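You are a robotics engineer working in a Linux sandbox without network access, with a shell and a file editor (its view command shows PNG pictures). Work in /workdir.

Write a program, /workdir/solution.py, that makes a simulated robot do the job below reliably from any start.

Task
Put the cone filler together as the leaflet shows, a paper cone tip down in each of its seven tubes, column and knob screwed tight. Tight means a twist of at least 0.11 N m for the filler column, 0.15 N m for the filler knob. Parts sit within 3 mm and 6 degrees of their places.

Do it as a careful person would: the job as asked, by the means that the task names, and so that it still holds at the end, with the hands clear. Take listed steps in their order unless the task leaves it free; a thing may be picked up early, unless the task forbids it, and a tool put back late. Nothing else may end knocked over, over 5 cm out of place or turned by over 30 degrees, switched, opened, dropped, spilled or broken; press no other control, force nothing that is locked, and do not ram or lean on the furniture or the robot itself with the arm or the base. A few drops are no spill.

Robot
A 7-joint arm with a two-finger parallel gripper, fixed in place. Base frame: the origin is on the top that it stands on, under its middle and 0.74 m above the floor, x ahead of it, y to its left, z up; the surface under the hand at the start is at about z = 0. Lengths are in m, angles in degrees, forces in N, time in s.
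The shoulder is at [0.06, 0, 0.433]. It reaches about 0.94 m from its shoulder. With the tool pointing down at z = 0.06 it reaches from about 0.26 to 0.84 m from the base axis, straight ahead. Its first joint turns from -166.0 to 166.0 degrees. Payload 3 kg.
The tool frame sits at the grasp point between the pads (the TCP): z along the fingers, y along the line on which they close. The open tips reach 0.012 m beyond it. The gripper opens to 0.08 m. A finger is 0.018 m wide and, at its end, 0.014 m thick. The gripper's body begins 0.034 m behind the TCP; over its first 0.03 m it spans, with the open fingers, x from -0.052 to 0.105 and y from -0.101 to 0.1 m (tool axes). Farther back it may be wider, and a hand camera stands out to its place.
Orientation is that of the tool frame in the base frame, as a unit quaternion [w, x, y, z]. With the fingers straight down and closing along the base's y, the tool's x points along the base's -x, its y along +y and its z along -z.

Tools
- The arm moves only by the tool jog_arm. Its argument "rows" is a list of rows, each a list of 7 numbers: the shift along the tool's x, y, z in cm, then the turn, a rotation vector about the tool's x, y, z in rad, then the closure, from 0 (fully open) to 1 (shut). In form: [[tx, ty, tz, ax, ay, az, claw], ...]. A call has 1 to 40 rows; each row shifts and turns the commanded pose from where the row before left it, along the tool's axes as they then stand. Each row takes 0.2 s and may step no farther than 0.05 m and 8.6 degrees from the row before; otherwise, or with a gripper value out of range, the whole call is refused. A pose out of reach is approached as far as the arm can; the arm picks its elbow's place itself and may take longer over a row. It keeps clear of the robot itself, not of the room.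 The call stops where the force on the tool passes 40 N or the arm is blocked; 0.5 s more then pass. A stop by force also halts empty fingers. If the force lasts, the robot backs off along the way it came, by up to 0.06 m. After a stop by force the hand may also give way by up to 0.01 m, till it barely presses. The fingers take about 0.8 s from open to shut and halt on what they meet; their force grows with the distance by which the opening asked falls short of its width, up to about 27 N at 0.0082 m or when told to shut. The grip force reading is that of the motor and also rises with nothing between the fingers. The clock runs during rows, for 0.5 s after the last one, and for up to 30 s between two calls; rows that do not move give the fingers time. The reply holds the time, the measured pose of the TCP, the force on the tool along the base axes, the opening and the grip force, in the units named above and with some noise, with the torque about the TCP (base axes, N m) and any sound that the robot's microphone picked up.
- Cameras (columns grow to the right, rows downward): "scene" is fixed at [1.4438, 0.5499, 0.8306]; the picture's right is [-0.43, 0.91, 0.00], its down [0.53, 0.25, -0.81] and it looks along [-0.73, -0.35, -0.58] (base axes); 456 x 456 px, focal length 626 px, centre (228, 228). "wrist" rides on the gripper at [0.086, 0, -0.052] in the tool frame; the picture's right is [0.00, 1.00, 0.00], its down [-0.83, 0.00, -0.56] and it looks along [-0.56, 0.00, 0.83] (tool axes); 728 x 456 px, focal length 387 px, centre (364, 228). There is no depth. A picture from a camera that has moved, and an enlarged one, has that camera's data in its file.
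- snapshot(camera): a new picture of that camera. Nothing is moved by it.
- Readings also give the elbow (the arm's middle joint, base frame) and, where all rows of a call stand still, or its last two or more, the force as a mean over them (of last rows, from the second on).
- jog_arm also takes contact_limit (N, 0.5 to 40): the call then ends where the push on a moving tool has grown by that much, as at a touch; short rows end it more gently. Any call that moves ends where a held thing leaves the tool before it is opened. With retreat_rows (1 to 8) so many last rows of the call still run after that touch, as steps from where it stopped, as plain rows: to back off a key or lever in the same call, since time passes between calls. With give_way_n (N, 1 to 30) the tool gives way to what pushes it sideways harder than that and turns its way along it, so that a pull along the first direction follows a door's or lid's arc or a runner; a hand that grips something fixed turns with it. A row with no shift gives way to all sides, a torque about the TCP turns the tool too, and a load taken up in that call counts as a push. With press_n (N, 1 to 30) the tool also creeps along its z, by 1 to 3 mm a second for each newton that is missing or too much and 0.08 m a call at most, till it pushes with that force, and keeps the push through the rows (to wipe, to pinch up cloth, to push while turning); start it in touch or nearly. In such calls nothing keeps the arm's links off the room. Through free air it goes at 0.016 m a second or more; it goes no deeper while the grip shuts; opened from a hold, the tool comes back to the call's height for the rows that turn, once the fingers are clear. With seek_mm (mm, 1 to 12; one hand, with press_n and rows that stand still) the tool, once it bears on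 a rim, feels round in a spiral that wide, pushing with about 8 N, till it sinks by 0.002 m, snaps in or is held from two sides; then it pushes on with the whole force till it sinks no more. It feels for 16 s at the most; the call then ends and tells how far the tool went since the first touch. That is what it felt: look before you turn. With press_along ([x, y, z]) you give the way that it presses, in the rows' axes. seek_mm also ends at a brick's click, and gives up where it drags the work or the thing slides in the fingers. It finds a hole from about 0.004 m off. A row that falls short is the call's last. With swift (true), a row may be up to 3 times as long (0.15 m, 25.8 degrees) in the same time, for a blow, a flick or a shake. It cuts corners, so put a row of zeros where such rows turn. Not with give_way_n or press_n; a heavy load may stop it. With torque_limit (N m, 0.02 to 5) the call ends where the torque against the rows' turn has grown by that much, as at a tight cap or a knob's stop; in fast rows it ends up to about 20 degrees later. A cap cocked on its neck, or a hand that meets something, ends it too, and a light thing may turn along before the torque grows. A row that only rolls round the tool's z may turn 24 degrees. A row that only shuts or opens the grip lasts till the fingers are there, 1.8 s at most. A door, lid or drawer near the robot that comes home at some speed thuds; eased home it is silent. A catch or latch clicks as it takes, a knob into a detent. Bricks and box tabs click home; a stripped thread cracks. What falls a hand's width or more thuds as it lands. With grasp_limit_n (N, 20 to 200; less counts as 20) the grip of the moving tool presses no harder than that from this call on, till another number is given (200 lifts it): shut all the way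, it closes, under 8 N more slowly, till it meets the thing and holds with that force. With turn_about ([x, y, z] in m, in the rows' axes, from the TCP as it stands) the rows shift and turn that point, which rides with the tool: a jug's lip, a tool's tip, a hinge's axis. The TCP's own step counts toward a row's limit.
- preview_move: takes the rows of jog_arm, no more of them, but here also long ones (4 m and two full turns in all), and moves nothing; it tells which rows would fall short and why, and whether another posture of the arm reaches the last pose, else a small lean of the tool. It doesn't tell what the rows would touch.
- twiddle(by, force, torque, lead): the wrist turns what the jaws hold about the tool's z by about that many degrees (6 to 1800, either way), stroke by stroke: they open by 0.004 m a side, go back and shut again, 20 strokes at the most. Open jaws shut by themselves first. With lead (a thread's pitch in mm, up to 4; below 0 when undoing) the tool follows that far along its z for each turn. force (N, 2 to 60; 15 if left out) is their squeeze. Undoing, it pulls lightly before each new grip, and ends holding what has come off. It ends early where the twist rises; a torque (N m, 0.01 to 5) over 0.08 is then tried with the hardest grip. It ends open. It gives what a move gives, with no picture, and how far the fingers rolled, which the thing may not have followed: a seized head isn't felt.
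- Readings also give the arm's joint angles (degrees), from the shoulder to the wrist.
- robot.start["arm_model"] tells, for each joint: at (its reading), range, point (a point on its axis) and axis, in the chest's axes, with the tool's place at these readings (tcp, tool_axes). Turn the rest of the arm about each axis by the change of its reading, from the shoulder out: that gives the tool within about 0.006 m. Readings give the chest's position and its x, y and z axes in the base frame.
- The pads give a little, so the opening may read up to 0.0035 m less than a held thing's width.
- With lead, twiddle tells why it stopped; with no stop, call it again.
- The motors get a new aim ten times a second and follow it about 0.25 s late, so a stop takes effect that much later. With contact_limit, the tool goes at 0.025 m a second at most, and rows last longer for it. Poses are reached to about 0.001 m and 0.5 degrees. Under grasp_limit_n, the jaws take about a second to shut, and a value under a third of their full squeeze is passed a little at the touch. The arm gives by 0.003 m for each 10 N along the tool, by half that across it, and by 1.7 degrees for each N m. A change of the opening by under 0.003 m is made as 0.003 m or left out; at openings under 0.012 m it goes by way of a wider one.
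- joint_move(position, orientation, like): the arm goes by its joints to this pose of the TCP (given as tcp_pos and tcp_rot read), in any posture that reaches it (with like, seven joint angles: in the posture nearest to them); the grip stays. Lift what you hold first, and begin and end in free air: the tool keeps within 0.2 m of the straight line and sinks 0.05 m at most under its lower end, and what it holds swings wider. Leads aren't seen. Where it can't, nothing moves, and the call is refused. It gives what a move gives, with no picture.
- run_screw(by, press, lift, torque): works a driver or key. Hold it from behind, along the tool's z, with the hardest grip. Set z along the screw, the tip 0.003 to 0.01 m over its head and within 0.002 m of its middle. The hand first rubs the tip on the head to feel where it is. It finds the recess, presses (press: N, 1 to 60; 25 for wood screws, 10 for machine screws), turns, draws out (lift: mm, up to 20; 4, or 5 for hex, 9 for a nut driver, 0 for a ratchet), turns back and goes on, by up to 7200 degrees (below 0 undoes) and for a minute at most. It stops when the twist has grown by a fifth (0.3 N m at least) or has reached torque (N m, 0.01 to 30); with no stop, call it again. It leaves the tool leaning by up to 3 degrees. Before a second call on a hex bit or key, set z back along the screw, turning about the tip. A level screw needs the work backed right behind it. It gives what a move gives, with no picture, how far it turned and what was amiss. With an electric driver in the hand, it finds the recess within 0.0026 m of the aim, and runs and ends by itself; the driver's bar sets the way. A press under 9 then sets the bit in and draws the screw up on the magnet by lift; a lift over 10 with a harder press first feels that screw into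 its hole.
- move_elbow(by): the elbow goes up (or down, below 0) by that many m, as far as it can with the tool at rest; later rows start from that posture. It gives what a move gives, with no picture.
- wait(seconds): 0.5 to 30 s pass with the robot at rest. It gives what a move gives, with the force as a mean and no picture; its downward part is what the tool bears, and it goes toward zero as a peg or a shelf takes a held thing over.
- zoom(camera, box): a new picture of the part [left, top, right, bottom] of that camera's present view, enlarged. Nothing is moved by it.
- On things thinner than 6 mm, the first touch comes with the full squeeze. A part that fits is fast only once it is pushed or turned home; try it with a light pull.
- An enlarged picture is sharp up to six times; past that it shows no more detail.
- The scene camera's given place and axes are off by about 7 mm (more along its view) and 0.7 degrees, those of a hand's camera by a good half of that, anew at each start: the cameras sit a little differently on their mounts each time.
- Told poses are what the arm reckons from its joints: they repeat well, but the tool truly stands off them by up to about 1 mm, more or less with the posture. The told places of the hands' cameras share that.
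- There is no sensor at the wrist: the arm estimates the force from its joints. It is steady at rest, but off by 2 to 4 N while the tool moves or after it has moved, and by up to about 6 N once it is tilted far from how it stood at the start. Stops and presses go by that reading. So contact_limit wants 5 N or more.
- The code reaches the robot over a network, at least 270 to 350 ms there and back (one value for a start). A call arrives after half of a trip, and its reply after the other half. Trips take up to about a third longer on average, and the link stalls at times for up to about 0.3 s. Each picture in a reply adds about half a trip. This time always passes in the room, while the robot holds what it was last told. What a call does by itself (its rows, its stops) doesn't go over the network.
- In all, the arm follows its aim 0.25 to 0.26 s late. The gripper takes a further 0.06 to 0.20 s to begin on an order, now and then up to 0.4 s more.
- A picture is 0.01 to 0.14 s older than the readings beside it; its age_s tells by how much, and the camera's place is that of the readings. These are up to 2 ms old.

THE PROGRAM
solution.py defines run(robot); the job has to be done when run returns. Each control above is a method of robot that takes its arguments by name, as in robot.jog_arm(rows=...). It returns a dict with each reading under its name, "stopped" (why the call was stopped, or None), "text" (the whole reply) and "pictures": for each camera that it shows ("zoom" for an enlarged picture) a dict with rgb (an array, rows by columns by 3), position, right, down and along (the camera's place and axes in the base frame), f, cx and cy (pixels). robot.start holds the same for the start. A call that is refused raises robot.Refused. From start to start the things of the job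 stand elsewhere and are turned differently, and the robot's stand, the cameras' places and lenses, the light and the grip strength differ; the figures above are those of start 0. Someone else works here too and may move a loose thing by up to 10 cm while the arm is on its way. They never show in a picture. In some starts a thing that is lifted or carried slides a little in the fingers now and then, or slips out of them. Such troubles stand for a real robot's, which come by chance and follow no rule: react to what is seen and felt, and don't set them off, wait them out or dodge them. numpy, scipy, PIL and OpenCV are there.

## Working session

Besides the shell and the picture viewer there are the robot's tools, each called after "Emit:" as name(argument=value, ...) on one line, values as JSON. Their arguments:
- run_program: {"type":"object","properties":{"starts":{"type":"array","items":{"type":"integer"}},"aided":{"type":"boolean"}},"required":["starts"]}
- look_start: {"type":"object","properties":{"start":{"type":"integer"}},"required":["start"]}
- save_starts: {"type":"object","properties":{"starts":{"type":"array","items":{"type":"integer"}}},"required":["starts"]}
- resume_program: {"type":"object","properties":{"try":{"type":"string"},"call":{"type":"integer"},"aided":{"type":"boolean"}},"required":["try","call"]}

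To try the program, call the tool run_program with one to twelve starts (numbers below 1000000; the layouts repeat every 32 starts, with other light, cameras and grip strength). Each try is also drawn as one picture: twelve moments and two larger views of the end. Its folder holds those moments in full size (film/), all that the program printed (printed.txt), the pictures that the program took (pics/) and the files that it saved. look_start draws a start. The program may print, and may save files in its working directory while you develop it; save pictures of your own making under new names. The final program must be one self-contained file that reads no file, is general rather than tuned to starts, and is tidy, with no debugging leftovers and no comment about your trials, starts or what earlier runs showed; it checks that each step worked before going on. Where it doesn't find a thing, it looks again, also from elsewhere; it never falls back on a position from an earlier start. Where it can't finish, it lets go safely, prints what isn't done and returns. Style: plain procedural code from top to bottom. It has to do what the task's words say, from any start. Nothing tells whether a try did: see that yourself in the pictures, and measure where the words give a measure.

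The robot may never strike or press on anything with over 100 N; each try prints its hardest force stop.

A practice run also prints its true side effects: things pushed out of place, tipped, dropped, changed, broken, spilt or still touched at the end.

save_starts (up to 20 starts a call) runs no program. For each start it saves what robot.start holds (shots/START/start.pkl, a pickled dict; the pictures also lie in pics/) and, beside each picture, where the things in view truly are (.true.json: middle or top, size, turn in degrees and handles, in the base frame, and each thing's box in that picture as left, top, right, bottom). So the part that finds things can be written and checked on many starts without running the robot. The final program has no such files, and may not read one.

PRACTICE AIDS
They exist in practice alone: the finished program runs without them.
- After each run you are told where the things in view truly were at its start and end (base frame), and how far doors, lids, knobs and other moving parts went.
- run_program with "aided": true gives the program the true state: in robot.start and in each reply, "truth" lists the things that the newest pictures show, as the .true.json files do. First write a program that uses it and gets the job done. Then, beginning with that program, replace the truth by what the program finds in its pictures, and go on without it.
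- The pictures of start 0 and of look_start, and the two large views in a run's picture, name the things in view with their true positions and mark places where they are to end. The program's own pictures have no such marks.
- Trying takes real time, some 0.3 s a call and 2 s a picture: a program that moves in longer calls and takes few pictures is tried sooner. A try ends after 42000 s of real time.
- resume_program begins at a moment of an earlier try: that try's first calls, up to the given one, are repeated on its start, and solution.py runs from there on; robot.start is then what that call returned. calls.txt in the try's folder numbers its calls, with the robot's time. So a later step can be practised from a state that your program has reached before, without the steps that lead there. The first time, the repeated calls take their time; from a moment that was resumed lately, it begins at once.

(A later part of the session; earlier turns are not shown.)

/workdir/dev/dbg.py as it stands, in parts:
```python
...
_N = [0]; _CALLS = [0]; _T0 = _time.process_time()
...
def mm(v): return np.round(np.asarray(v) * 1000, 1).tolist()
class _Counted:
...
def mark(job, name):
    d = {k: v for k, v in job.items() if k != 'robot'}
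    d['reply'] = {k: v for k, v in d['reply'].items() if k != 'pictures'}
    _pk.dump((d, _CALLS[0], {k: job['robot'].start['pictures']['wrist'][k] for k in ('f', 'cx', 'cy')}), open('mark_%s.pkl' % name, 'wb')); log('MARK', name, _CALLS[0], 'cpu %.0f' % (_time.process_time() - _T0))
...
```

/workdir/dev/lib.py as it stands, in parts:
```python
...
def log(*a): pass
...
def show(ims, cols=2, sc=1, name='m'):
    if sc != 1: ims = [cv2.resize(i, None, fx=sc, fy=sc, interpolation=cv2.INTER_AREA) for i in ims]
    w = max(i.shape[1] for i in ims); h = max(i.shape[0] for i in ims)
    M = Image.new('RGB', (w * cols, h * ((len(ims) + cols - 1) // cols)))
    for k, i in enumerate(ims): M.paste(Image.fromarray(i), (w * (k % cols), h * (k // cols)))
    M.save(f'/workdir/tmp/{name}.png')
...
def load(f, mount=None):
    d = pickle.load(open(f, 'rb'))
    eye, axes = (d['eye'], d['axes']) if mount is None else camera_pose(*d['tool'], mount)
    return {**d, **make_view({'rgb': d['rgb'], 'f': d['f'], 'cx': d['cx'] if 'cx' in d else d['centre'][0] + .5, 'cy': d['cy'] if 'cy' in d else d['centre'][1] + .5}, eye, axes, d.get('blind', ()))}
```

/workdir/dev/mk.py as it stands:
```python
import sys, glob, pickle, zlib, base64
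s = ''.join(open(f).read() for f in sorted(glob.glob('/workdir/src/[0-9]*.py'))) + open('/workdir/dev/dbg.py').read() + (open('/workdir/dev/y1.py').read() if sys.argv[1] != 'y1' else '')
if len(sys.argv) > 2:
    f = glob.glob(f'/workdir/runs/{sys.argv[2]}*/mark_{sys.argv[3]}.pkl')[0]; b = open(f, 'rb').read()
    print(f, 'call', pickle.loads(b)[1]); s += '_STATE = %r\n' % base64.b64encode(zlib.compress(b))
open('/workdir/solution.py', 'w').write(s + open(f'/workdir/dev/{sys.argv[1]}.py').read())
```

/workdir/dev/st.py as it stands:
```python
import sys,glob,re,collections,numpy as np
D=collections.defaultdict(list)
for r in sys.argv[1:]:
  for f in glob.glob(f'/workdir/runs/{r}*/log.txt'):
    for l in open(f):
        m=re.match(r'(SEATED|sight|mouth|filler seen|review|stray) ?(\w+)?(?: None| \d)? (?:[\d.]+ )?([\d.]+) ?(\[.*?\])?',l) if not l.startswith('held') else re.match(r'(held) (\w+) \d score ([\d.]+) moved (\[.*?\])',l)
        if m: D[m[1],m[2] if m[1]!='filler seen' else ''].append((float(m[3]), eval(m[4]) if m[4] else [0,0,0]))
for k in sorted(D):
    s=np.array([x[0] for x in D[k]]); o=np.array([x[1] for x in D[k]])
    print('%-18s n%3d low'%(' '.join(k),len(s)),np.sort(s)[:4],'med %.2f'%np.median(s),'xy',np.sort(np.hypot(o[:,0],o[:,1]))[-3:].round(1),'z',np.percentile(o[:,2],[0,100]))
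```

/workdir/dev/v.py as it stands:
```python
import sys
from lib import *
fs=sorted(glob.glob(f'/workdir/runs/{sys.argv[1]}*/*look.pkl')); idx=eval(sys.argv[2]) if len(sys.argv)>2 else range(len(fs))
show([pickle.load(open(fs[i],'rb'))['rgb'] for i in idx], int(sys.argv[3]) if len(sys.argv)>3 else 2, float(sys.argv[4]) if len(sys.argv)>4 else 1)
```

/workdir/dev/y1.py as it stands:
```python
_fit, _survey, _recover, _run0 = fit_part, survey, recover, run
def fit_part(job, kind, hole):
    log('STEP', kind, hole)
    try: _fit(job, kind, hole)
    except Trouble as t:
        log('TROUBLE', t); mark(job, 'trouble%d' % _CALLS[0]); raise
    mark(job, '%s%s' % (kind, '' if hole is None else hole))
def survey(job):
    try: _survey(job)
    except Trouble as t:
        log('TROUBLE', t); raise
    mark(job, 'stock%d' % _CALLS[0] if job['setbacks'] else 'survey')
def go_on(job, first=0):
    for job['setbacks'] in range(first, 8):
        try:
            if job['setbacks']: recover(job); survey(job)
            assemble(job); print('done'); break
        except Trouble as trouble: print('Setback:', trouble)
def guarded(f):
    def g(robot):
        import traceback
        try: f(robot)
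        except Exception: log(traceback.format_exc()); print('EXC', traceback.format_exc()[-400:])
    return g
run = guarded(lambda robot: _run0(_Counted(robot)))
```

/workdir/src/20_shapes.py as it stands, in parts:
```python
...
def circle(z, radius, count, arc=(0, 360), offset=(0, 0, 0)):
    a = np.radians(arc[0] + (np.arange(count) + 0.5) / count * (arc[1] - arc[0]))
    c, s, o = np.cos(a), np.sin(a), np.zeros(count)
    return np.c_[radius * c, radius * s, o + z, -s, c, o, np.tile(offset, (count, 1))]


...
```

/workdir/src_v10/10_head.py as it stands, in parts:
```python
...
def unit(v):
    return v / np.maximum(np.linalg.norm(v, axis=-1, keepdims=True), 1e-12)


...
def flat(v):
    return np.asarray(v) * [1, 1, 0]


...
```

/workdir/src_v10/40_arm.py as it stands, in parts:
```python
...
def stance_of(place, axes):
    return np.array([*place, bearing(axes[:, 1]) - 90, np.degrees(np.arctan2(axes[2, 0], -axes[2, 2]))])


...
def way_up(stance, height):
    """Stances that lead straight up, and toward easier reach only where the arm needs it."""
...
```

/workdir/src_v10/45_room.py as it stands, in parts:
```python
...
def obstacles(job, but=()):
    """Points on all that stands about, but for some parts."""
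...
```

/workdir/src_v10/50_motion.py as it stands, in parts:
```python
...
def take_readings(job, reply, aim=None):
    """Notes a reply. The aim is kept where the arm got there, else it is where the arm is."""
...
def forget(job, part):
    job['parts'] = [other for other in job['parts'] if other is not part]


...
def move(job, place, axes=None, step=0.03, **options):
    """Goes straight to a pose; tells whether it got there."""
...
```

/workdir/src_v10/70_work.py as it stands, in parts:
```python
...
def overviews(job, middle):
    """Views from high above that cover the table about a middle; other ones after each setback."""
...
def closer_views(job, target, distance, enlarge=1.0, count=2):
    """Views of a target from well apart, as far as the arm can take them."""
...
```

```bash
cd /workdir; for s in 16 17 21; do echo == $s; grep -v "^  #\|^way\|^  look" runs/062_start$s/log.txt | grep -A12 -B3 "TROUBLE\|^disc \[" | cut -c1-170 | grep -v "^cone\|^tube\|^review"; done; python3 dev/st.py 062
```

```text
== 16
disc [0.93, 0.2, 0.17, 0.16, 0.15, 0.14, 0.13] [[202.8, 59.4, 0.0]]
dish [0.8, 0.19, 0.18, 0.16, 0.12, 0.12, 0.12] [[712.7, 19.5, 0.0]]
knob [0.87, 0.4] [[510.1, -189.2, 0.0]]
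column [0.56, 0.31, 0.29] [[406.7, -209.9, 10.0]]
MARK survey 36 cpu 17
STEP column None
grips [(1.9, [-31.0, 0.0]), (2.0, [-19.0, 0.0]), (2.0, [-43.0, 0.0])]
cheapest [(1.9, [0.41, -0.21, 0.11, -31.19, 0.0]), (2.0, [0.41, -0.21, 0.11, -19.19, 0.0])]
sight column 0.6 [-0.1, -3.4, 0.0] [406.6, -213.3, 10.0]
--
cheapest [(2.0, [0.51, -0.19, 0.02, -10.8, 0.0]), (2.1, [0.51, -0.19, 0.02, 1.2, 0.0])]
sight knob 0.88 [1.7, -0.1, 0.0] [511.8, -189.3, 0.0]
sight knob 0.05 [2.3, 3.7, 0.0] [514.1, -185.6, 0.0]
TROUBLE the knob is not where it was
MARK trouble450 450 cpu 78
filler 0.68 [-0.6, 0.2, -0.1] -0.1
knob [0.85, 0.38, 0.36, 0.33, 0.33, 0.25, 0.24] [[547.0, -119.6, 0.0]]
stray knob 0.85 [547.3, -119.6, 12.5] False
MARK stock473 473 cpu 81
STEP knob None
grips [(3.0, [154.0, 0.0]), (3.1, [142.0, 0.0]), (3.2, [-194.0, 0.0])]
cheapest [(3.0, [0.55, -0.12, 0.02, 154.21, 0.0]), (3.1, [0.55, -0.12, 0.02, 142.21, 0.0])]
sight knob 0.89 [0.3, 0.4, 0.0] [547.6, -119.1, 0.0]
sight knob 0.82 [-0.2, 0.1, 0.0] [547.4, -119.0, 0.0]
ends [(1.2, [99.0, -0.0]), (1.4, [111.0, -0.0]), (1.6, [87.0, -0.0])]
== 17
disc [0.86, 0.22, 0.19, 0.16, 0.14, 0.14, 0.13] [[495.6, 514.9, 0.0]]
dish [0.75, 0.18, 0.18, 0.14, 0.12, 0.09, 0.09] [[240.2, 216.2, 0.0]]
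knob [0.87, 0.43] [[394.9, 316.9, 0.0]]
column [0.44, 0.29] [[166.3, 525.6, 10.0]]
MARK survey 38 cpu 16
STEP column None
grips [(1.0, [79.0, 0.0]), (1.0, [91.0, 0.0]), (1.0, [67.0, 0.0])]
cheapest [(1.0, [0.17, 0.53, 0.11, 78.56, 0.0]), (1.0, [0.17, 0.53, 0.11, 90.56, 0.0])]
sight column 0.63 [-3.8, 1.2, -0.0] [162.5, 526.8, 10.0]
--
grips [(0.8, [86.0, 0.0]), (0.8, [98.0, 0.0]), (0.9, [74.0, 0.0])]
cheapest [(0.8, [0.5, 0.51, 0.02, 85.77, 0.0]), (0.8, [0.5, 0.51, 0.02, 97.77, 0.0])]
sight disc 0.19 [2.1, -7.6, 0.0] [497.8, 507.3, 0.0]
TROUBLE the disc is not where it was
MARK trouble84 84 cpu 24
filler 0.83 [0.0, 0.8, -0.1] 0.2
disc [0.81, 0.17, 0.16, 0.15, 0.15, 0.14, 0.13] [[549.5, 487.7, 0.0]]
dish [0.7, 0.19, 0.18, 0.16, 0.15, 0.13, 0.1] [[240.8, 215.6, 0.0]]
knob [0.81, 0.35] [[394.8, 317.0, 0.0]]
stray knob 0.82 [396.1, 317.3, 12.5] False
MARK stock117 117 cpu 31
STEP disc None
grips [(1.0, [-15.0, 0.0]), (1.1, [-27.0, 0.0]), (1.1, [-39.0, 0.0])]
cheapest [(1.0, [0.55, 0.49, 0.02, -15.11, 0.0]), (1.1, [0.55, 0.49, 0.02, -27.11, 0.0])]
sight disc 0.88 [0.9, 1.5, 0.0] [550.4, 489.1, 0.0]
--
STEP knob None
grips [(1047.9, [139.0, 7.0]), (1611.6, [187.0, -14.0]), (1616.3, [187.0, -7.0])]
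cheapest [(1047.9, [0.4, 0.32, 0.02, 139.36, 7.0]), (1611.6, [0.4, 0.32, 0.02, 187.36, -14.0])]
TROUBLE the knob is out of reach
MARK trouble480 480 cpu 82
filler 0.62 [-0.5, 0.3, -0.9] -0.0
knob [0.84, 0.32, 0.3, 0.3, 0.27, 0.26, 0.25] [[394.8, 317.0, 0.0]]
stray knob 0.83 [395.9, 317.3, 12.5] False
MARK stock503 503 cpu 85
STEP knob None
grips [(32.6, [115.0, 0.0]), (61.3, [127.0, 0.0]), (92.1, [163.0, -7.0])]
cheapest [(32.6, [0.4, 0.32, 0.02, 115.37, 0.0]), (61.3, [0.4, 0.32, 0.02, 127.37, 0.0])]
sight knob 0.84 [0.2, -0.1, 0.0] [396.1, 317.2, -0.0]
sight knob 0.86 [-0.3, 1.0, 0.0] [395.8, 318.1, -0.0]
ends [(1.0, [155.0, -0.0]), (1.1, [167.0, -0.0]), (1.4, [143.0, -0.0])]
== 21
disc [0.97, 0.19, 0.18, 0.18, 0.15, 0.15, 0.12] [[708.3, 412.7, 0.0]]
dish [0.84, 0.25, 0.15, 0.14, 0.14, 0.13, 0.11] [[279.1, 100.7, 0.0]]
knob [0.91] [[437.0, 500.8, 0.0]]
column [0.56] [[317.7, 380.8, 10.0]]
MARK survey 36 cpu 16
STEP column None
grips [(1.3, [56.0, 0.0]), (1.3, [68.0, 0.0]), (1.3, [44.0, 0.0])]
cheapest [(1.3, [0.32, 0.38, 0.11, 55.92, 0.0]), (1.3, [0.32, 0.38, 0.11, 67.92, 0.0])]
sight column 0.67 [0.3, -0.9, -0.0] [317.9, 379.9, 10.0]
--
cheapest [(1.5, [0.71, 0.41, 0.02, 32.48, 0.0]), (1.5, [0.71, 0.41, 0.02, 20.48, 0.0])]
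sight disc 0.95 [1.9, 1.1, 0.0] [710.1, 413.8, 0.0]
sight disc 0.2 [-3.6, 1.7, -0.0] [706.5, 415.5, 0.0]
TROUBLE the disc is not where it was
MARK trouble85 85 cpu 24
filler 0.89 [-0.0, 0.6, -0.8] -0.0
disc [0.96, 0.16, 0.16, 0.15, 0.14, 0.13, 0.1] [[653.6, 414.6, 0.0]]
dish [0.87, 0.22, 0.17, 0.14, 0.13, 0.12, 0.11] [[279.0, 101.2, 0.0]]
knob [0.91] [[436.9, 501.2, 0.0]]
stray knob 0.83 [437.0, 500.3, 12.5] False
MARK stock116 116 cpu 30
STEP disc None
grips [(1.3, [119.0, 0.0]), (1.4, [131.0, 0.0]), (1.4, [143.0, 0.0])]
cheapest [(1.3, [0.65, 0.41, 0.02, 118.93, 0.0]), (1.4, [0.65, 0.41, 0.02, 130.93, 0.0])]
sight disc 0.97 [-0.1, 0.1, 0.0] [653.5, 414.7, 0.0]
SEATED column      n  5 low [0.66 0.66 0.69 0.76] med 0.69 xy [0.2 0.4 0.6] z [-0.1  0.5]
SEATED cone        n 35 low [0.79 0.83 0.84 0.85] med 0.94 xy [1.9 2.1 2.3] z [-0.6  0.2]
SEATED disc        n  5 low [0.82 0.82 0.83 0.87] med 0.83 xy [0.6 0.8 0.9] z [0.2 2.4]
SEATED dish        n  5 low [0.62 0.69 0.7  0.75] med 0.70 xy [0.5 0.6 0.9] z [-0.5  0.1]
SEATED knob        n  5 low [0.76 0.77 0.82 0.84] med 0.82 xy [0.8 0.8 0.9] z [0.5 1.9]
SEATED tube        n 35 low [0.61 0.62 0.62 0.62] med 0.72 xy [1.4 1.5 1.6] z [-1.   2.8]
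filler seen        n 10 low [0.  0.  0.  0.9] med 0.91 xy [0. 0. 0.] z [0. 0.]
held column        n 10 low [0.54 0.58 0.6  0.61] med 0.62 xy [0.8 0.8 1. ] z [0.1 1.1]
held cone          n 35 low [0.44 0.45 0.48 0.53] med 0.61 xy [1.  1.  1.1] z [-1.7  1.6]
held disc          n  5 low [0.66 0.7  0.72 0.73] med 0.72 xy [0.4 0.6 2.3] z [-3.1  0.5]
held dish          n  5 low [0.69 0.69 0.7  0.76] med 0.70 xy [0.2 0.3 0.4] z [0.  0.5]
held knob          n  5 low [0.27 0.47 0.62 0.67] med 0.62 xy [0.2 0.2 0.3] z [-1.   0.1]
held tube          n 70 low [0.42 0.47 0.47 0.47] med 0.64 xy [1.2 1.2 1.2] z [-1.  1.]
mouth base         n 10 low [0.89 0.9  0.94 0.94] med 0.95 xy [0.3 0.4 0.5] z [-0.3  0.1]
mouth disc         n 70 low [0.36 0.41 0.42 0.43] med 0.69 xy [1.1 1.3 1.3] z [-0.6  1.6]
mouth dish         n  5 low [0.6  0.69 0.71 0.71] med 0.71 xy [0.9 1.  1.6] z [-0.5 -0.1]
mouth tube         n 35 low [0.57 0.58 0.63 0.64] med 0.72 xy [1.3 1.5 1.6] z [-0.4  1.6]
review column      n  5 low [0.11 0.12 0.12 0.12] med 0.12 xy [1.5 1.8 2. ] z [-12. -12.]
review cone        n 35 low [0.78 0.78 0.79 0.79] med 0.86 xy [1.4 1.6 1.6] z [-2.  0.]
review disc        n  2 low [0.12 0.13] med 0.12 xy [3.8 4.6] z [-11.  -9.]
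review knob        n  2 low [0.24 0.26] med 0.25 xy [1.1 1.6] z [11. 14.]
review tube        n 35 low [0.58 0.58 0.58 0.59] med 0.64 xy [1.  1.1 1.1] z [-1.  1.]
sight column       n 12 low [0.6  0.63 0.64 0.67] med 0.69 xy [2.2 3.4 4. ] z [0. 0.]
sight cone         n 70 low [0.71 0.71 0.74 0.75] med 0.86 xy [1.6 1.6 2.5] z [0. 0.]
sight disc         n 13 low [0.19 0.2  0.76 0.79] med 0.88 xy [2.2 4.  7.9] z [0. 0.]
sight dish         n 10 low [0.75 0.79 0.8  0.81] med 0.83 xy [1.4 1.6 1.6] z [-0.1  0. ]
sight knob         n 12 low [0.05 0.82 0.84 0.86] med 0.89 xy [1.7 1.9 4.4] z [0. 0.]
sight tube         n 70 low [0.67 0.67 0.68 0.69] med 0.77 xy [1.3 1.3 1.3] z [0. 0.]
stray column       n  2 low [0.12 0.19] med 0.15 xy [872.7 886.4] z [12. 12.]
stray knob         n 38 low [0.   0.   0.08 0.1 ] med 0.38 xy [536.  560.2 664.3] z [12.5 15.7]
```

View /workdir/runs/062_start17/film.png

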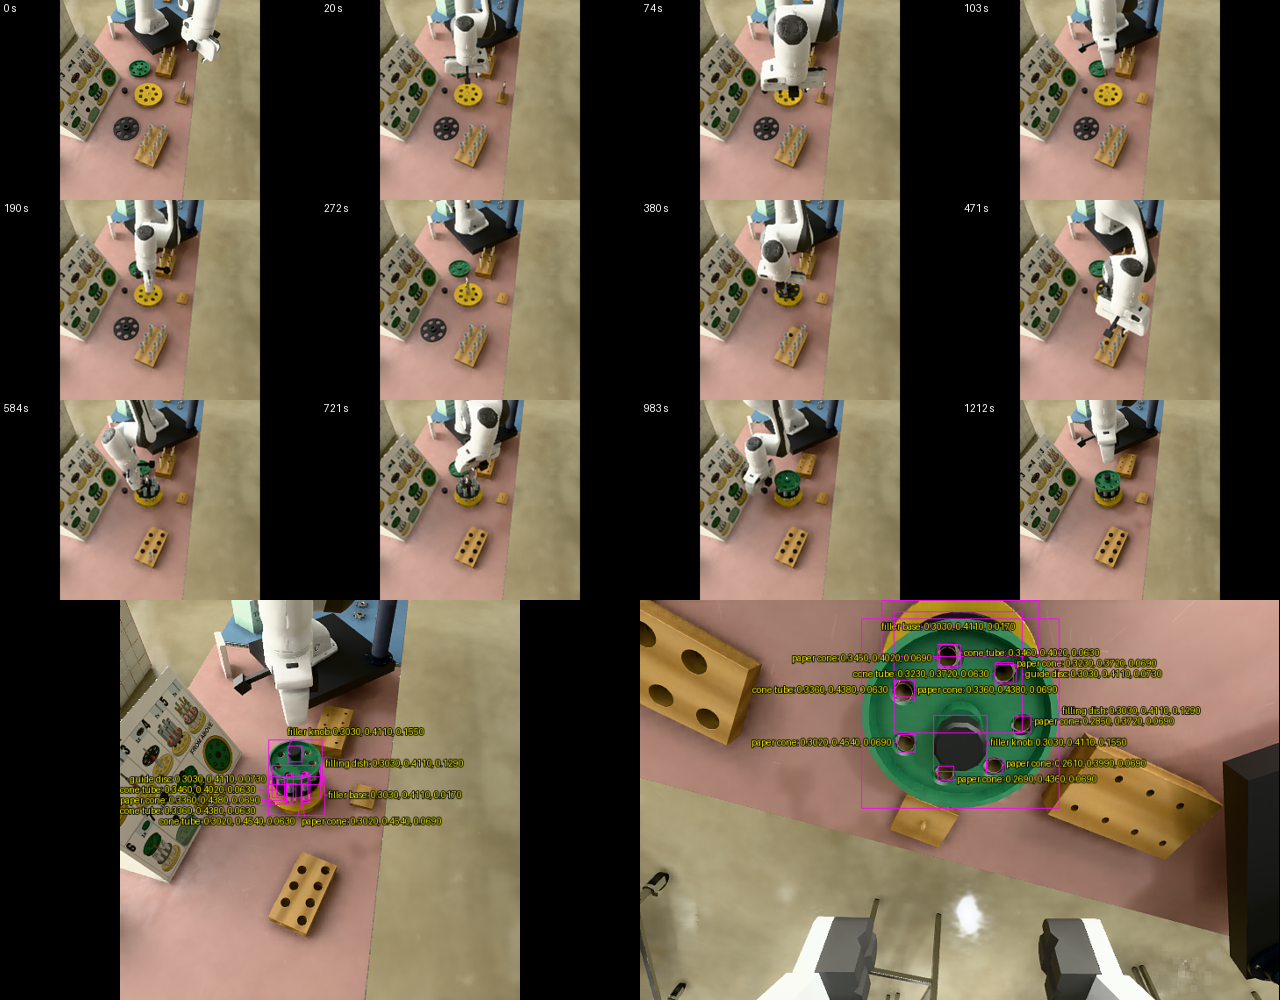

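```bash
cd /workdir; cat dev/lib.py; for f in runs/05[67]*/log.txt runs/06[12]*/log.txt; do awk -v f=$f '/^STEP/{s=$2} /^grips/{match($0,/\(([0-9.]+),/,m); c=substr($0,9); split(c,a,","); if (a[1]+0>8) print f, s, a[1], a[2], a[3]}' $f 2>/dev/null || true; done | head -40; python3 - <<'EOF'
import glob,re
for f in sorted(glob.glob('/workdir/runs/05[67]*/log.txt')+glob.glob('/workdir/runs/062*/log.txt')):
    out=[]
    for l in open(f):
        if l.startswith('STEP'): s=l.split()[1]
        if l.startswith('grips'):
            g=eval(l[6:])
            if not g or g[0][0]>12: out.append((s,g[0] if g else None))
    if out: print(f.split('/')[3],out)
EOF
```

```text
import glob, pickle, json, time, sys
from PIL import Image
def log(*a): pass
def mm(v): return np.round(np.asarray(v) * 1000, 1).tolist()
for f in sorted(glob.glob('/workdir/src/[0-9]*.py')): exec(compile(open(f).read(), f, 'exec'))
def overlay(view, items, sc=1):
    im = cv2.resize(view['rgb'], None, fx=sc, fy=sc, interpolation=cv2.INTER_CUBIC)
    for o, p, F in items:
        for u in trace(view, o, np.array(p)[None], F)[0][0]:
            if abs(u).max() < 5000: cv2.circle(im, (int((u[0] + .5) * sc), int((u[1] + .5) * sc)), 1, (0, 255, 255), -1)
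    return im
def show(ims, cols=2, sc=1, name='m'):
    if sc != 1: ims = [cv2.resize(i, None, fx=sc, fy=sc, interpolation=cv2.INTER_AREA) for i in ims]
    w = max(i.shape[1] for i in ims); h = max(i.shape[0] for i in ims)
    M = Image.new('RGB', (w * cols, h * ((len(ims) + cols - 1) // cols)))
    for k, i in enumerate(ims): M.paste(Image.fromarray(i), (w * (k % cols), h * (k // cols)))
    M.save(f'/workdir/tmp/{name}.png')
def truth(i, name):
    return [t for t in json.load(open(f'/workdir/shots/{i % 32}/pics/000_scene.true.json'))['things'] if t['name'] == name]
def load(f, mount=None):
    d = pickle.load(open(f, 'rb'))
    eye, axes = (d['eye'], d['axes']) if mount is None else camera_pose(*d['tool'], mount)
    return {**d, **make_view({'rgb': d['rgb'], 'f': d['f'], 'cx': d['cx'] if 'cx' in d else d['centre'][0] + .5, 'cy': d['cy'] if 'cy' in d else d['centre'][1] + .5}, eye, axes, d.get('blind', ()))}
runs/056_start106/log.txt tube 11.2  [184.0  28.0])
runs/056_start106/log.txt cone 8.2  [53.0  28.0])
runs/056_start106/log.txt cone 9.2  [36.0  35.0])
runs/056_start106/log.txt dish 9.9  [5.0  7.0])
runs/056_start110/log.txt tube 11.5  [-261.0  28.0])
runs/056_start129/log.txt tube 11.1  [-260.0  28.0])
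runs/056_start139/log.txt tube 12.9  [-5.0  28.0])
runs/056_start139/log.txt dish 11.1  [-94.0  28.0])
runs/056_start141/log.txt tube 12.8  [-169.0  28.0])
runs/056_start141/log.txt dish 8.9  [-6.0  7.0])
runs/056_start143/log.txt tube 9.5  [122.0  14.0])
runs/056_start143/log.txt tube 12.3  [101.0  28.0])
runs/056_start143/log.txt cone 9.3  [7.0  35.0])
runs/056_start143/log.txt cone 8.2  [49.0  42.0])
runs/056_start143/log.txt dish 12.1  [-3.0  21.0])
runs/056_start164/log.txt tube 9.2  [-14.0  14.0])
runs/056_start164/log.txt tube 13.1  [132.0  28.0])
runs/056_start164/log.txt dish 14.9  [16.0  35.0])
runs/056_start168/log.txt tube 11.8  [-261.0  28.0])
runs/056_start168/log.txt dish 10.1  [-92.0  21.0])
runs/056_start174/log.txt tube 10.9  [-262.0  28.0])
runs/056_start46/log.txt tube 11.1  [-262.0  28.0])
runs/056_start46/log.txt tube 11.4  [-262.0  28.0])
runs/056_start70/log.txt disc 14.5  [2.0  35.0])
runs/056_start70/log.txt tube 8.9  [-74.0  28.0])
runs/056_start70/log.txt tube 11.0  [-55.0  35.0])
runs/057_start106/log.txt tube 11.6  [161.0  21.0])
runs/057_start106/log.txt tube 8.7  [25.0  14.0])
runs/057_start106/log.txt tube 10.3  [160.0  14.0])
runs/057_start106/log.txt tube 11.8  [-164.0  28.0])
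runs/057_start106/log.txt cone 11.6  [53.0  28.0])
runs/057_start106/log.txt cone 11.4  [40.0  28.0])
runs/057_start106/log.txt cone 11.0  [36.0  35.0])
runs/057_start106/log.txt dish 11.6  [-7.0  28.0])
runs/057_start139/log.txt tube 9.0  [90.0  28.0])
runs/057_start139/log.txt tube 10.3  [-46.0  14.0])
runs/057_start139/log.txt tube 11.1  [90.0  21.0])
runs/057_start139/log.txt tube 12.9  [7.0  28.0])
runs/057_start139/log.txt dish 11.8  [-94.0  28.0])
runs/057_start141/log.txt tube 9.6  [157.0  14.0])
056_start139 [('tube', (12.9, [-5.0, 28.0]))]
056_start141 [('tube', (12.8, [-169.0, 28.0]))]
056_start143 [('tube', (12.3, [101.0, 28.0])), ('dish', (12.1, [-3.0, 21.0]))]
056_start164 [('tube', (13.1, [132.0, 28.0])), ('dish', (14.9, [16.0, 35.0]))]
056_start70 [('disc', (14.5, [2.0, 35.0]))]
057_start139 [('tube', (12.9, [7.0, 28.0]))]
057_start141 [('tube', (13.8, [-169.0, 28.0])), ('dish', (30.2, [6.0, 35.0])), ('dish', (28.5, [6.0, 35.0])), ('dish', (29.9, [6.0, 35.0]))]
057_start143 [('tube', (13.5, [122.0, 14.0])), ('tube', (13.3, [-6.0, 14.0])), ('tube', (15.3, [184.0, 21.0])), ('cone', (18.7, [19.0, 35.0])), ('dish', (12.9, [-3.0, 28.0]))]
057_start164 [('tube', (13.8, [-120.0, 42.0])), ('dish', (15.1, [16.0, 35.0]))]
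057_start168 [('tube', (14.5, [-261.0, 21.0]))]
057_start34 [('tube', (13.1, [-73.0, -7.0])), ('tube', (13.1, [-39.0, 14.0])), ('cone', (13.7, [-35.0, 21.0])), ('dish', (13.6, [-91.0, 35.0]))]
057_start37 [('tube', (13.5, [-60.0, 14.0])), ('tube', (12.3, [-166.0, 28.0])), ('cone', (14.1, [35.0, 21.0])), ('cone', (12.5, [60.0, 49.0])), ('cone', (12.8, [18.0, 49.0])), ('dish', (13.7, [-6.0, 28.0]))]
057_start41 [('tube', (14.8, [6.0, -7.0])), ('tube', (13.2, [-172.0, 35.0])), ('cone', (15.4, [28.0, 35.0]))]
057_start47 [('tube', (13.0, [122.0, 14.0])), ('tube', (14.1, [-6.0, 14.0])), ('tube', (15.4, [-164.0, 28.0])), ('cone', (18.5, [19.0, 35.0])), ('dish', (12.6, [-16.0, 28.0])), ('dish', (12.2, [-13.0, 28.0]))]
057_start70 [('disc', (17.1, [2.0, 35.0])), ('tube', (14.9, [-25.0, 42.0])), ('tube', (19.5, [-239.0, -7.0])), ('tube', (14.5, [-74.0, 35.0])), ('tube', (12.8, [-55.0, 35.0]))]
057_start99 [('disc', (12.6, [2.0, 35.0])), ('tube', (19.8, [-18.0, 35.0])), ('tube', (24.0, [-17.0, 42.0])), ('tube', (18.6, [-6.0, 49.0])), ('tube', (28.6, [-17.0, 49.0]))]
062_start16 [('disc', (15.0, [-1.0, 42.0])), ('tube', (14.7, [-34.0, 21.0])), ('tube', (19.2, [-12.0, 28.0])), ('tube', (22.5, [-29.0, 42.0])), ('tube', (18.4, [-51.0, 35.0]))]
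062_start17 [('tube', (13.0, [-51.0, 14.0])), ('tube', (14.6, [227.0, 21.0])), ('cone', (12.3, [79.0, 14.0])), ('knob', (1047.9, [139.0, 7.0])), ('knob', (32.6, [115.0, 0.0]))]
062_start18 [('tube', (15.6, [60.0, 14.0])), ('tube', (15.0, [-163.0, 42.0])), ('cone', (14.2, [37.0, 14.0])), ('dish', (12.7, [4.0, 28.0]))]
062_start20 [('tube', (18.0, [-2.0, 42.0])), ('tube', (21.1, [11.0, 49.0])), ('tube', (12.2, [-35.0, 42.0])), ('tube', (17.9, [-9.0, 42.0]))]
062_start21 [('tube', (12.9, [-133.0, 28.0]))]
```

```bash
cd /workdir/dev; cat > n2.py <<'EOF'
from lib import *
ims=[]
for n in ('survey','dish','stock503'):
    job=pickle.load(open(f'/workdir/runs/062_start17/mark_{n}.pkl','rb'))[0]
    c=np.array([0.38,0.33]); S=1400
    im=np.full((560,560,3),255,np.uint8)
    P=obstacles(job); P=P[np.argsort(P[:,2])]
    for p in P:
        u=((p[:2]-c)*S+280).astype(int); h=int(min(p[2]/0.28,1)*255)
        cv2.circle(im,(int(u[0]),int(560-u[1])),5,(h,100 if p[2]>0.03 else 200,255-h),-1)
    ims.append(im)
show(ims,3)
EOF
python3 n2.py; cp ../tmp/m.png ../tmp/m2.png; grep -n "look" ../runs/062_start17/log.txt | tail -14 | tr '\n' ' '; python3 v.py 062_start17 "[0,1,2,3,-10,-8,-7,-6,-5]" 3 0.7
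```

```text
838:  look 109 850:  look 110 853:  look 111 857:  look 112 860:  look 113 863:  look 114 868:  look 115 871:  look 116 877:  look 117 880:  look 118 890:  look 119 893:  look 120 903:  look 121 943:  look 122 
```

View /workdir/tmp/m2.png

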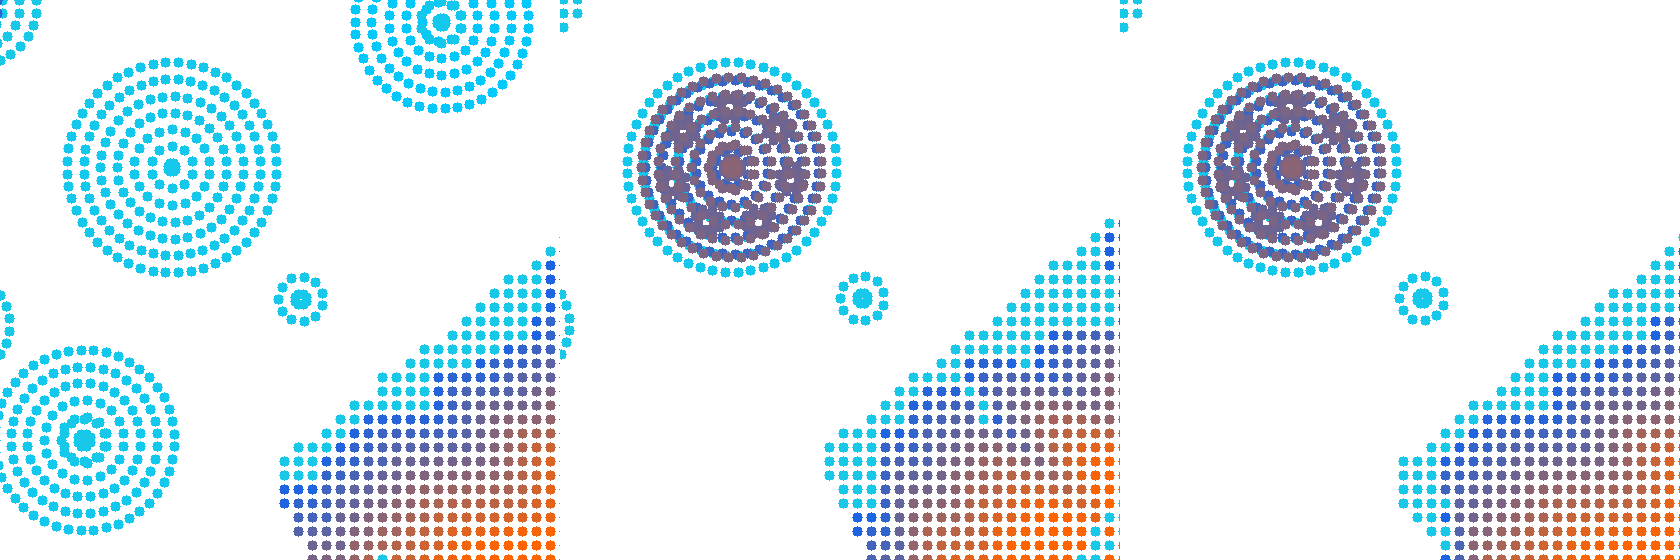

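View /workdir/tmp/m.png

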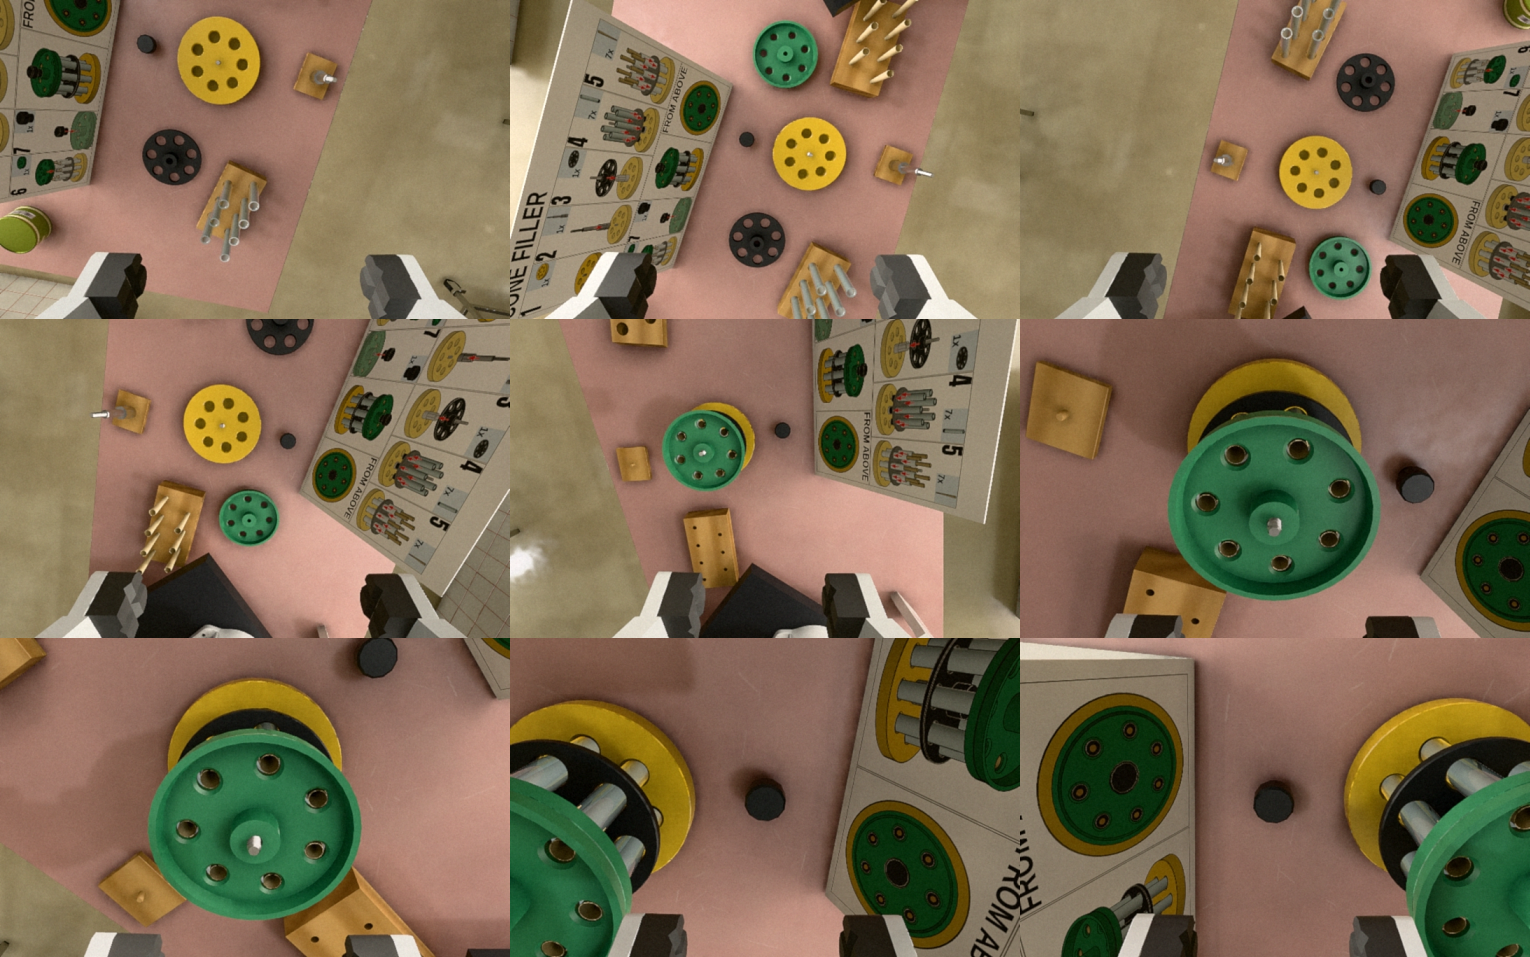

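```bash
cd /workdir; cat dev/y2.py dev/x21.py; ls runs | sed 's/_start.*//' | uniq -c | tail -22 | tr '\n' ' '; cd dev; grep -n "look\|TROUBLE" ../runs/056_start72/log.txt | sed -n 17,32p | tr '\n' ' '; python3 v.py 056_start72 "[20,21,22,23,24,25]" 2 1
```

```text
_put = put_in
_DROPS = {}
def put_in(job, seat):
    kind = job['held']['kind']
    n = _DROPS[kind] = _DROPS.get(kind, 0) + 1
    if n == DROP_AT.get(kind):
        rng = np.random.default_rng(int(abs(job['base']['place'][0]) * 1e6) + len(kind) + SEED)
        h, share = rng.uniform(0.02, 0.14), rng.uniform(0.05, 0.5)
        if share: h = 0.14
        for s in way_up(stance_of(*job['aim']), job['aim'][0][2] + h)[1:]: move(job, s[:3])
        if share: move(job, job['aim'][0] + flat(seat - job['aim'][0]) * share)
        log('DROP', kind, round(h, 3), round(share, 2), mm(held_pose(job)[0]))
        part = job['held']; job['held'] = None
        set_jaws(job, 0.03)
        lose(job, part, 'was dropped on purpose')
    return _put(job, seat)
DROP_AT, SEED = {"tube": 2, "cone": 3}, 1
@guarded
def run(robot):
    job = restore(robot)
    take_readings(job, job['robot'].wait(seconds=0.5))
    go_on(job)
      1 037       6 038       1 039       1 040       6 041       6 042       6 043       5 044       4 045       4 046       4 047       4 048       3 049       4 050       1 051      12 056      12 057       1 058       1 059       1 060       4 061       6 062 68:  look 16 71:  look 17 79:TROUBLE the column slipped out of the fingers 84:  look 18 87:  look 19 91:  look 20 94:  look 21 97:  look 22 100:  look 23 103:  look 24 114:  look 25 117:  look 26 122:  look 27 125:  look 28 129:  look 29 132:  look 30 
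```

View /workdir/tmp/m.png

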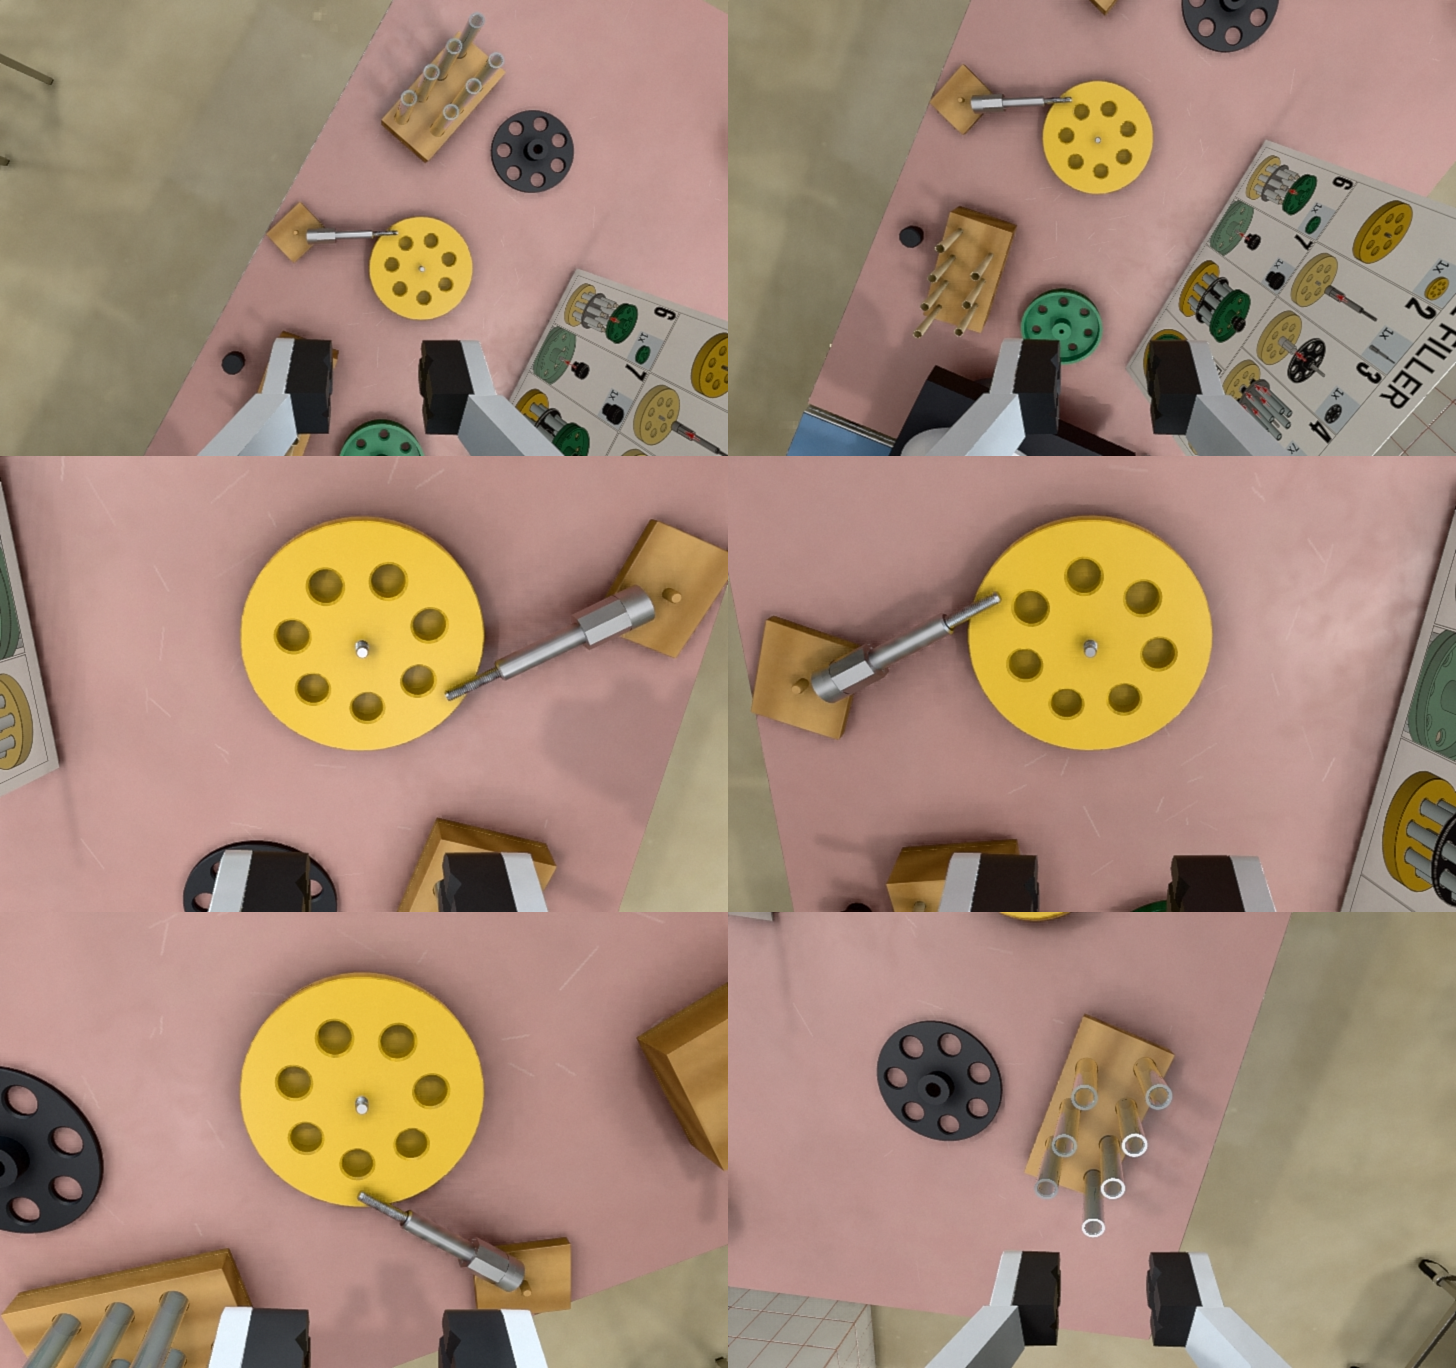

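```bash
cd /workdir; cat > dev/z1.py <<'EOF'

def put_in(job, seat):
    rng = np.random.default_rng(int(abs(job['base']['place'][0]) * 1e7) % 100003)
    u = rng.uniform()
    h = rng.uniform(0.02, 0.13) if u < 0.3 else 0.14
    for s in way_up(stance_of(*job['aim']), job['aim'][0][2] + h)[1:]: move(job, s[:3])
    way = flat(seat - job['aim'][0]); n = int(np.linalg.norm(way) / 0.016)
    k = 0 if u < 0.3 else int(rng.uniform(0, 0.95) * n)
    step = job['aim'][1].T @ (unit(way) * 0.016 if u >= 0.3 else UP * 0.012 + unit(way) * 0.002) * 100
    rows = [[*step, 0, 0, 0, 1.0]] * (k + 1) + [[*step, 0, 0, 0, 0.6]] * 3
    part = job['held']; job['held'] = None; job['claw'] = 0.6
    take_readings(job, job['robot'].jog_arm(rows=np.array(rows).tolist()))
    log('DROP', round(u, 2), round(h, 3), k, n, mm(job['place']))
    job['dropped'] = flat(job['place']); forget(job, part); job['setbacks'] += 1
    mark(job, 'drop')
    log('VIEWS', _N[0]); overviews(job, job['base']['place']); log('CLOSE', _N[0]); closer_views(job, job['dropped'] + UP * 0.04, 0.36, 1.0, 3)
    raise SystemExit
@guarded
def run(robot):
    try: _run0(_Counted(robot))
    except SystemExit: pass
EOF
python3 dev/mk.py z1
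```

```text
(no output)
```

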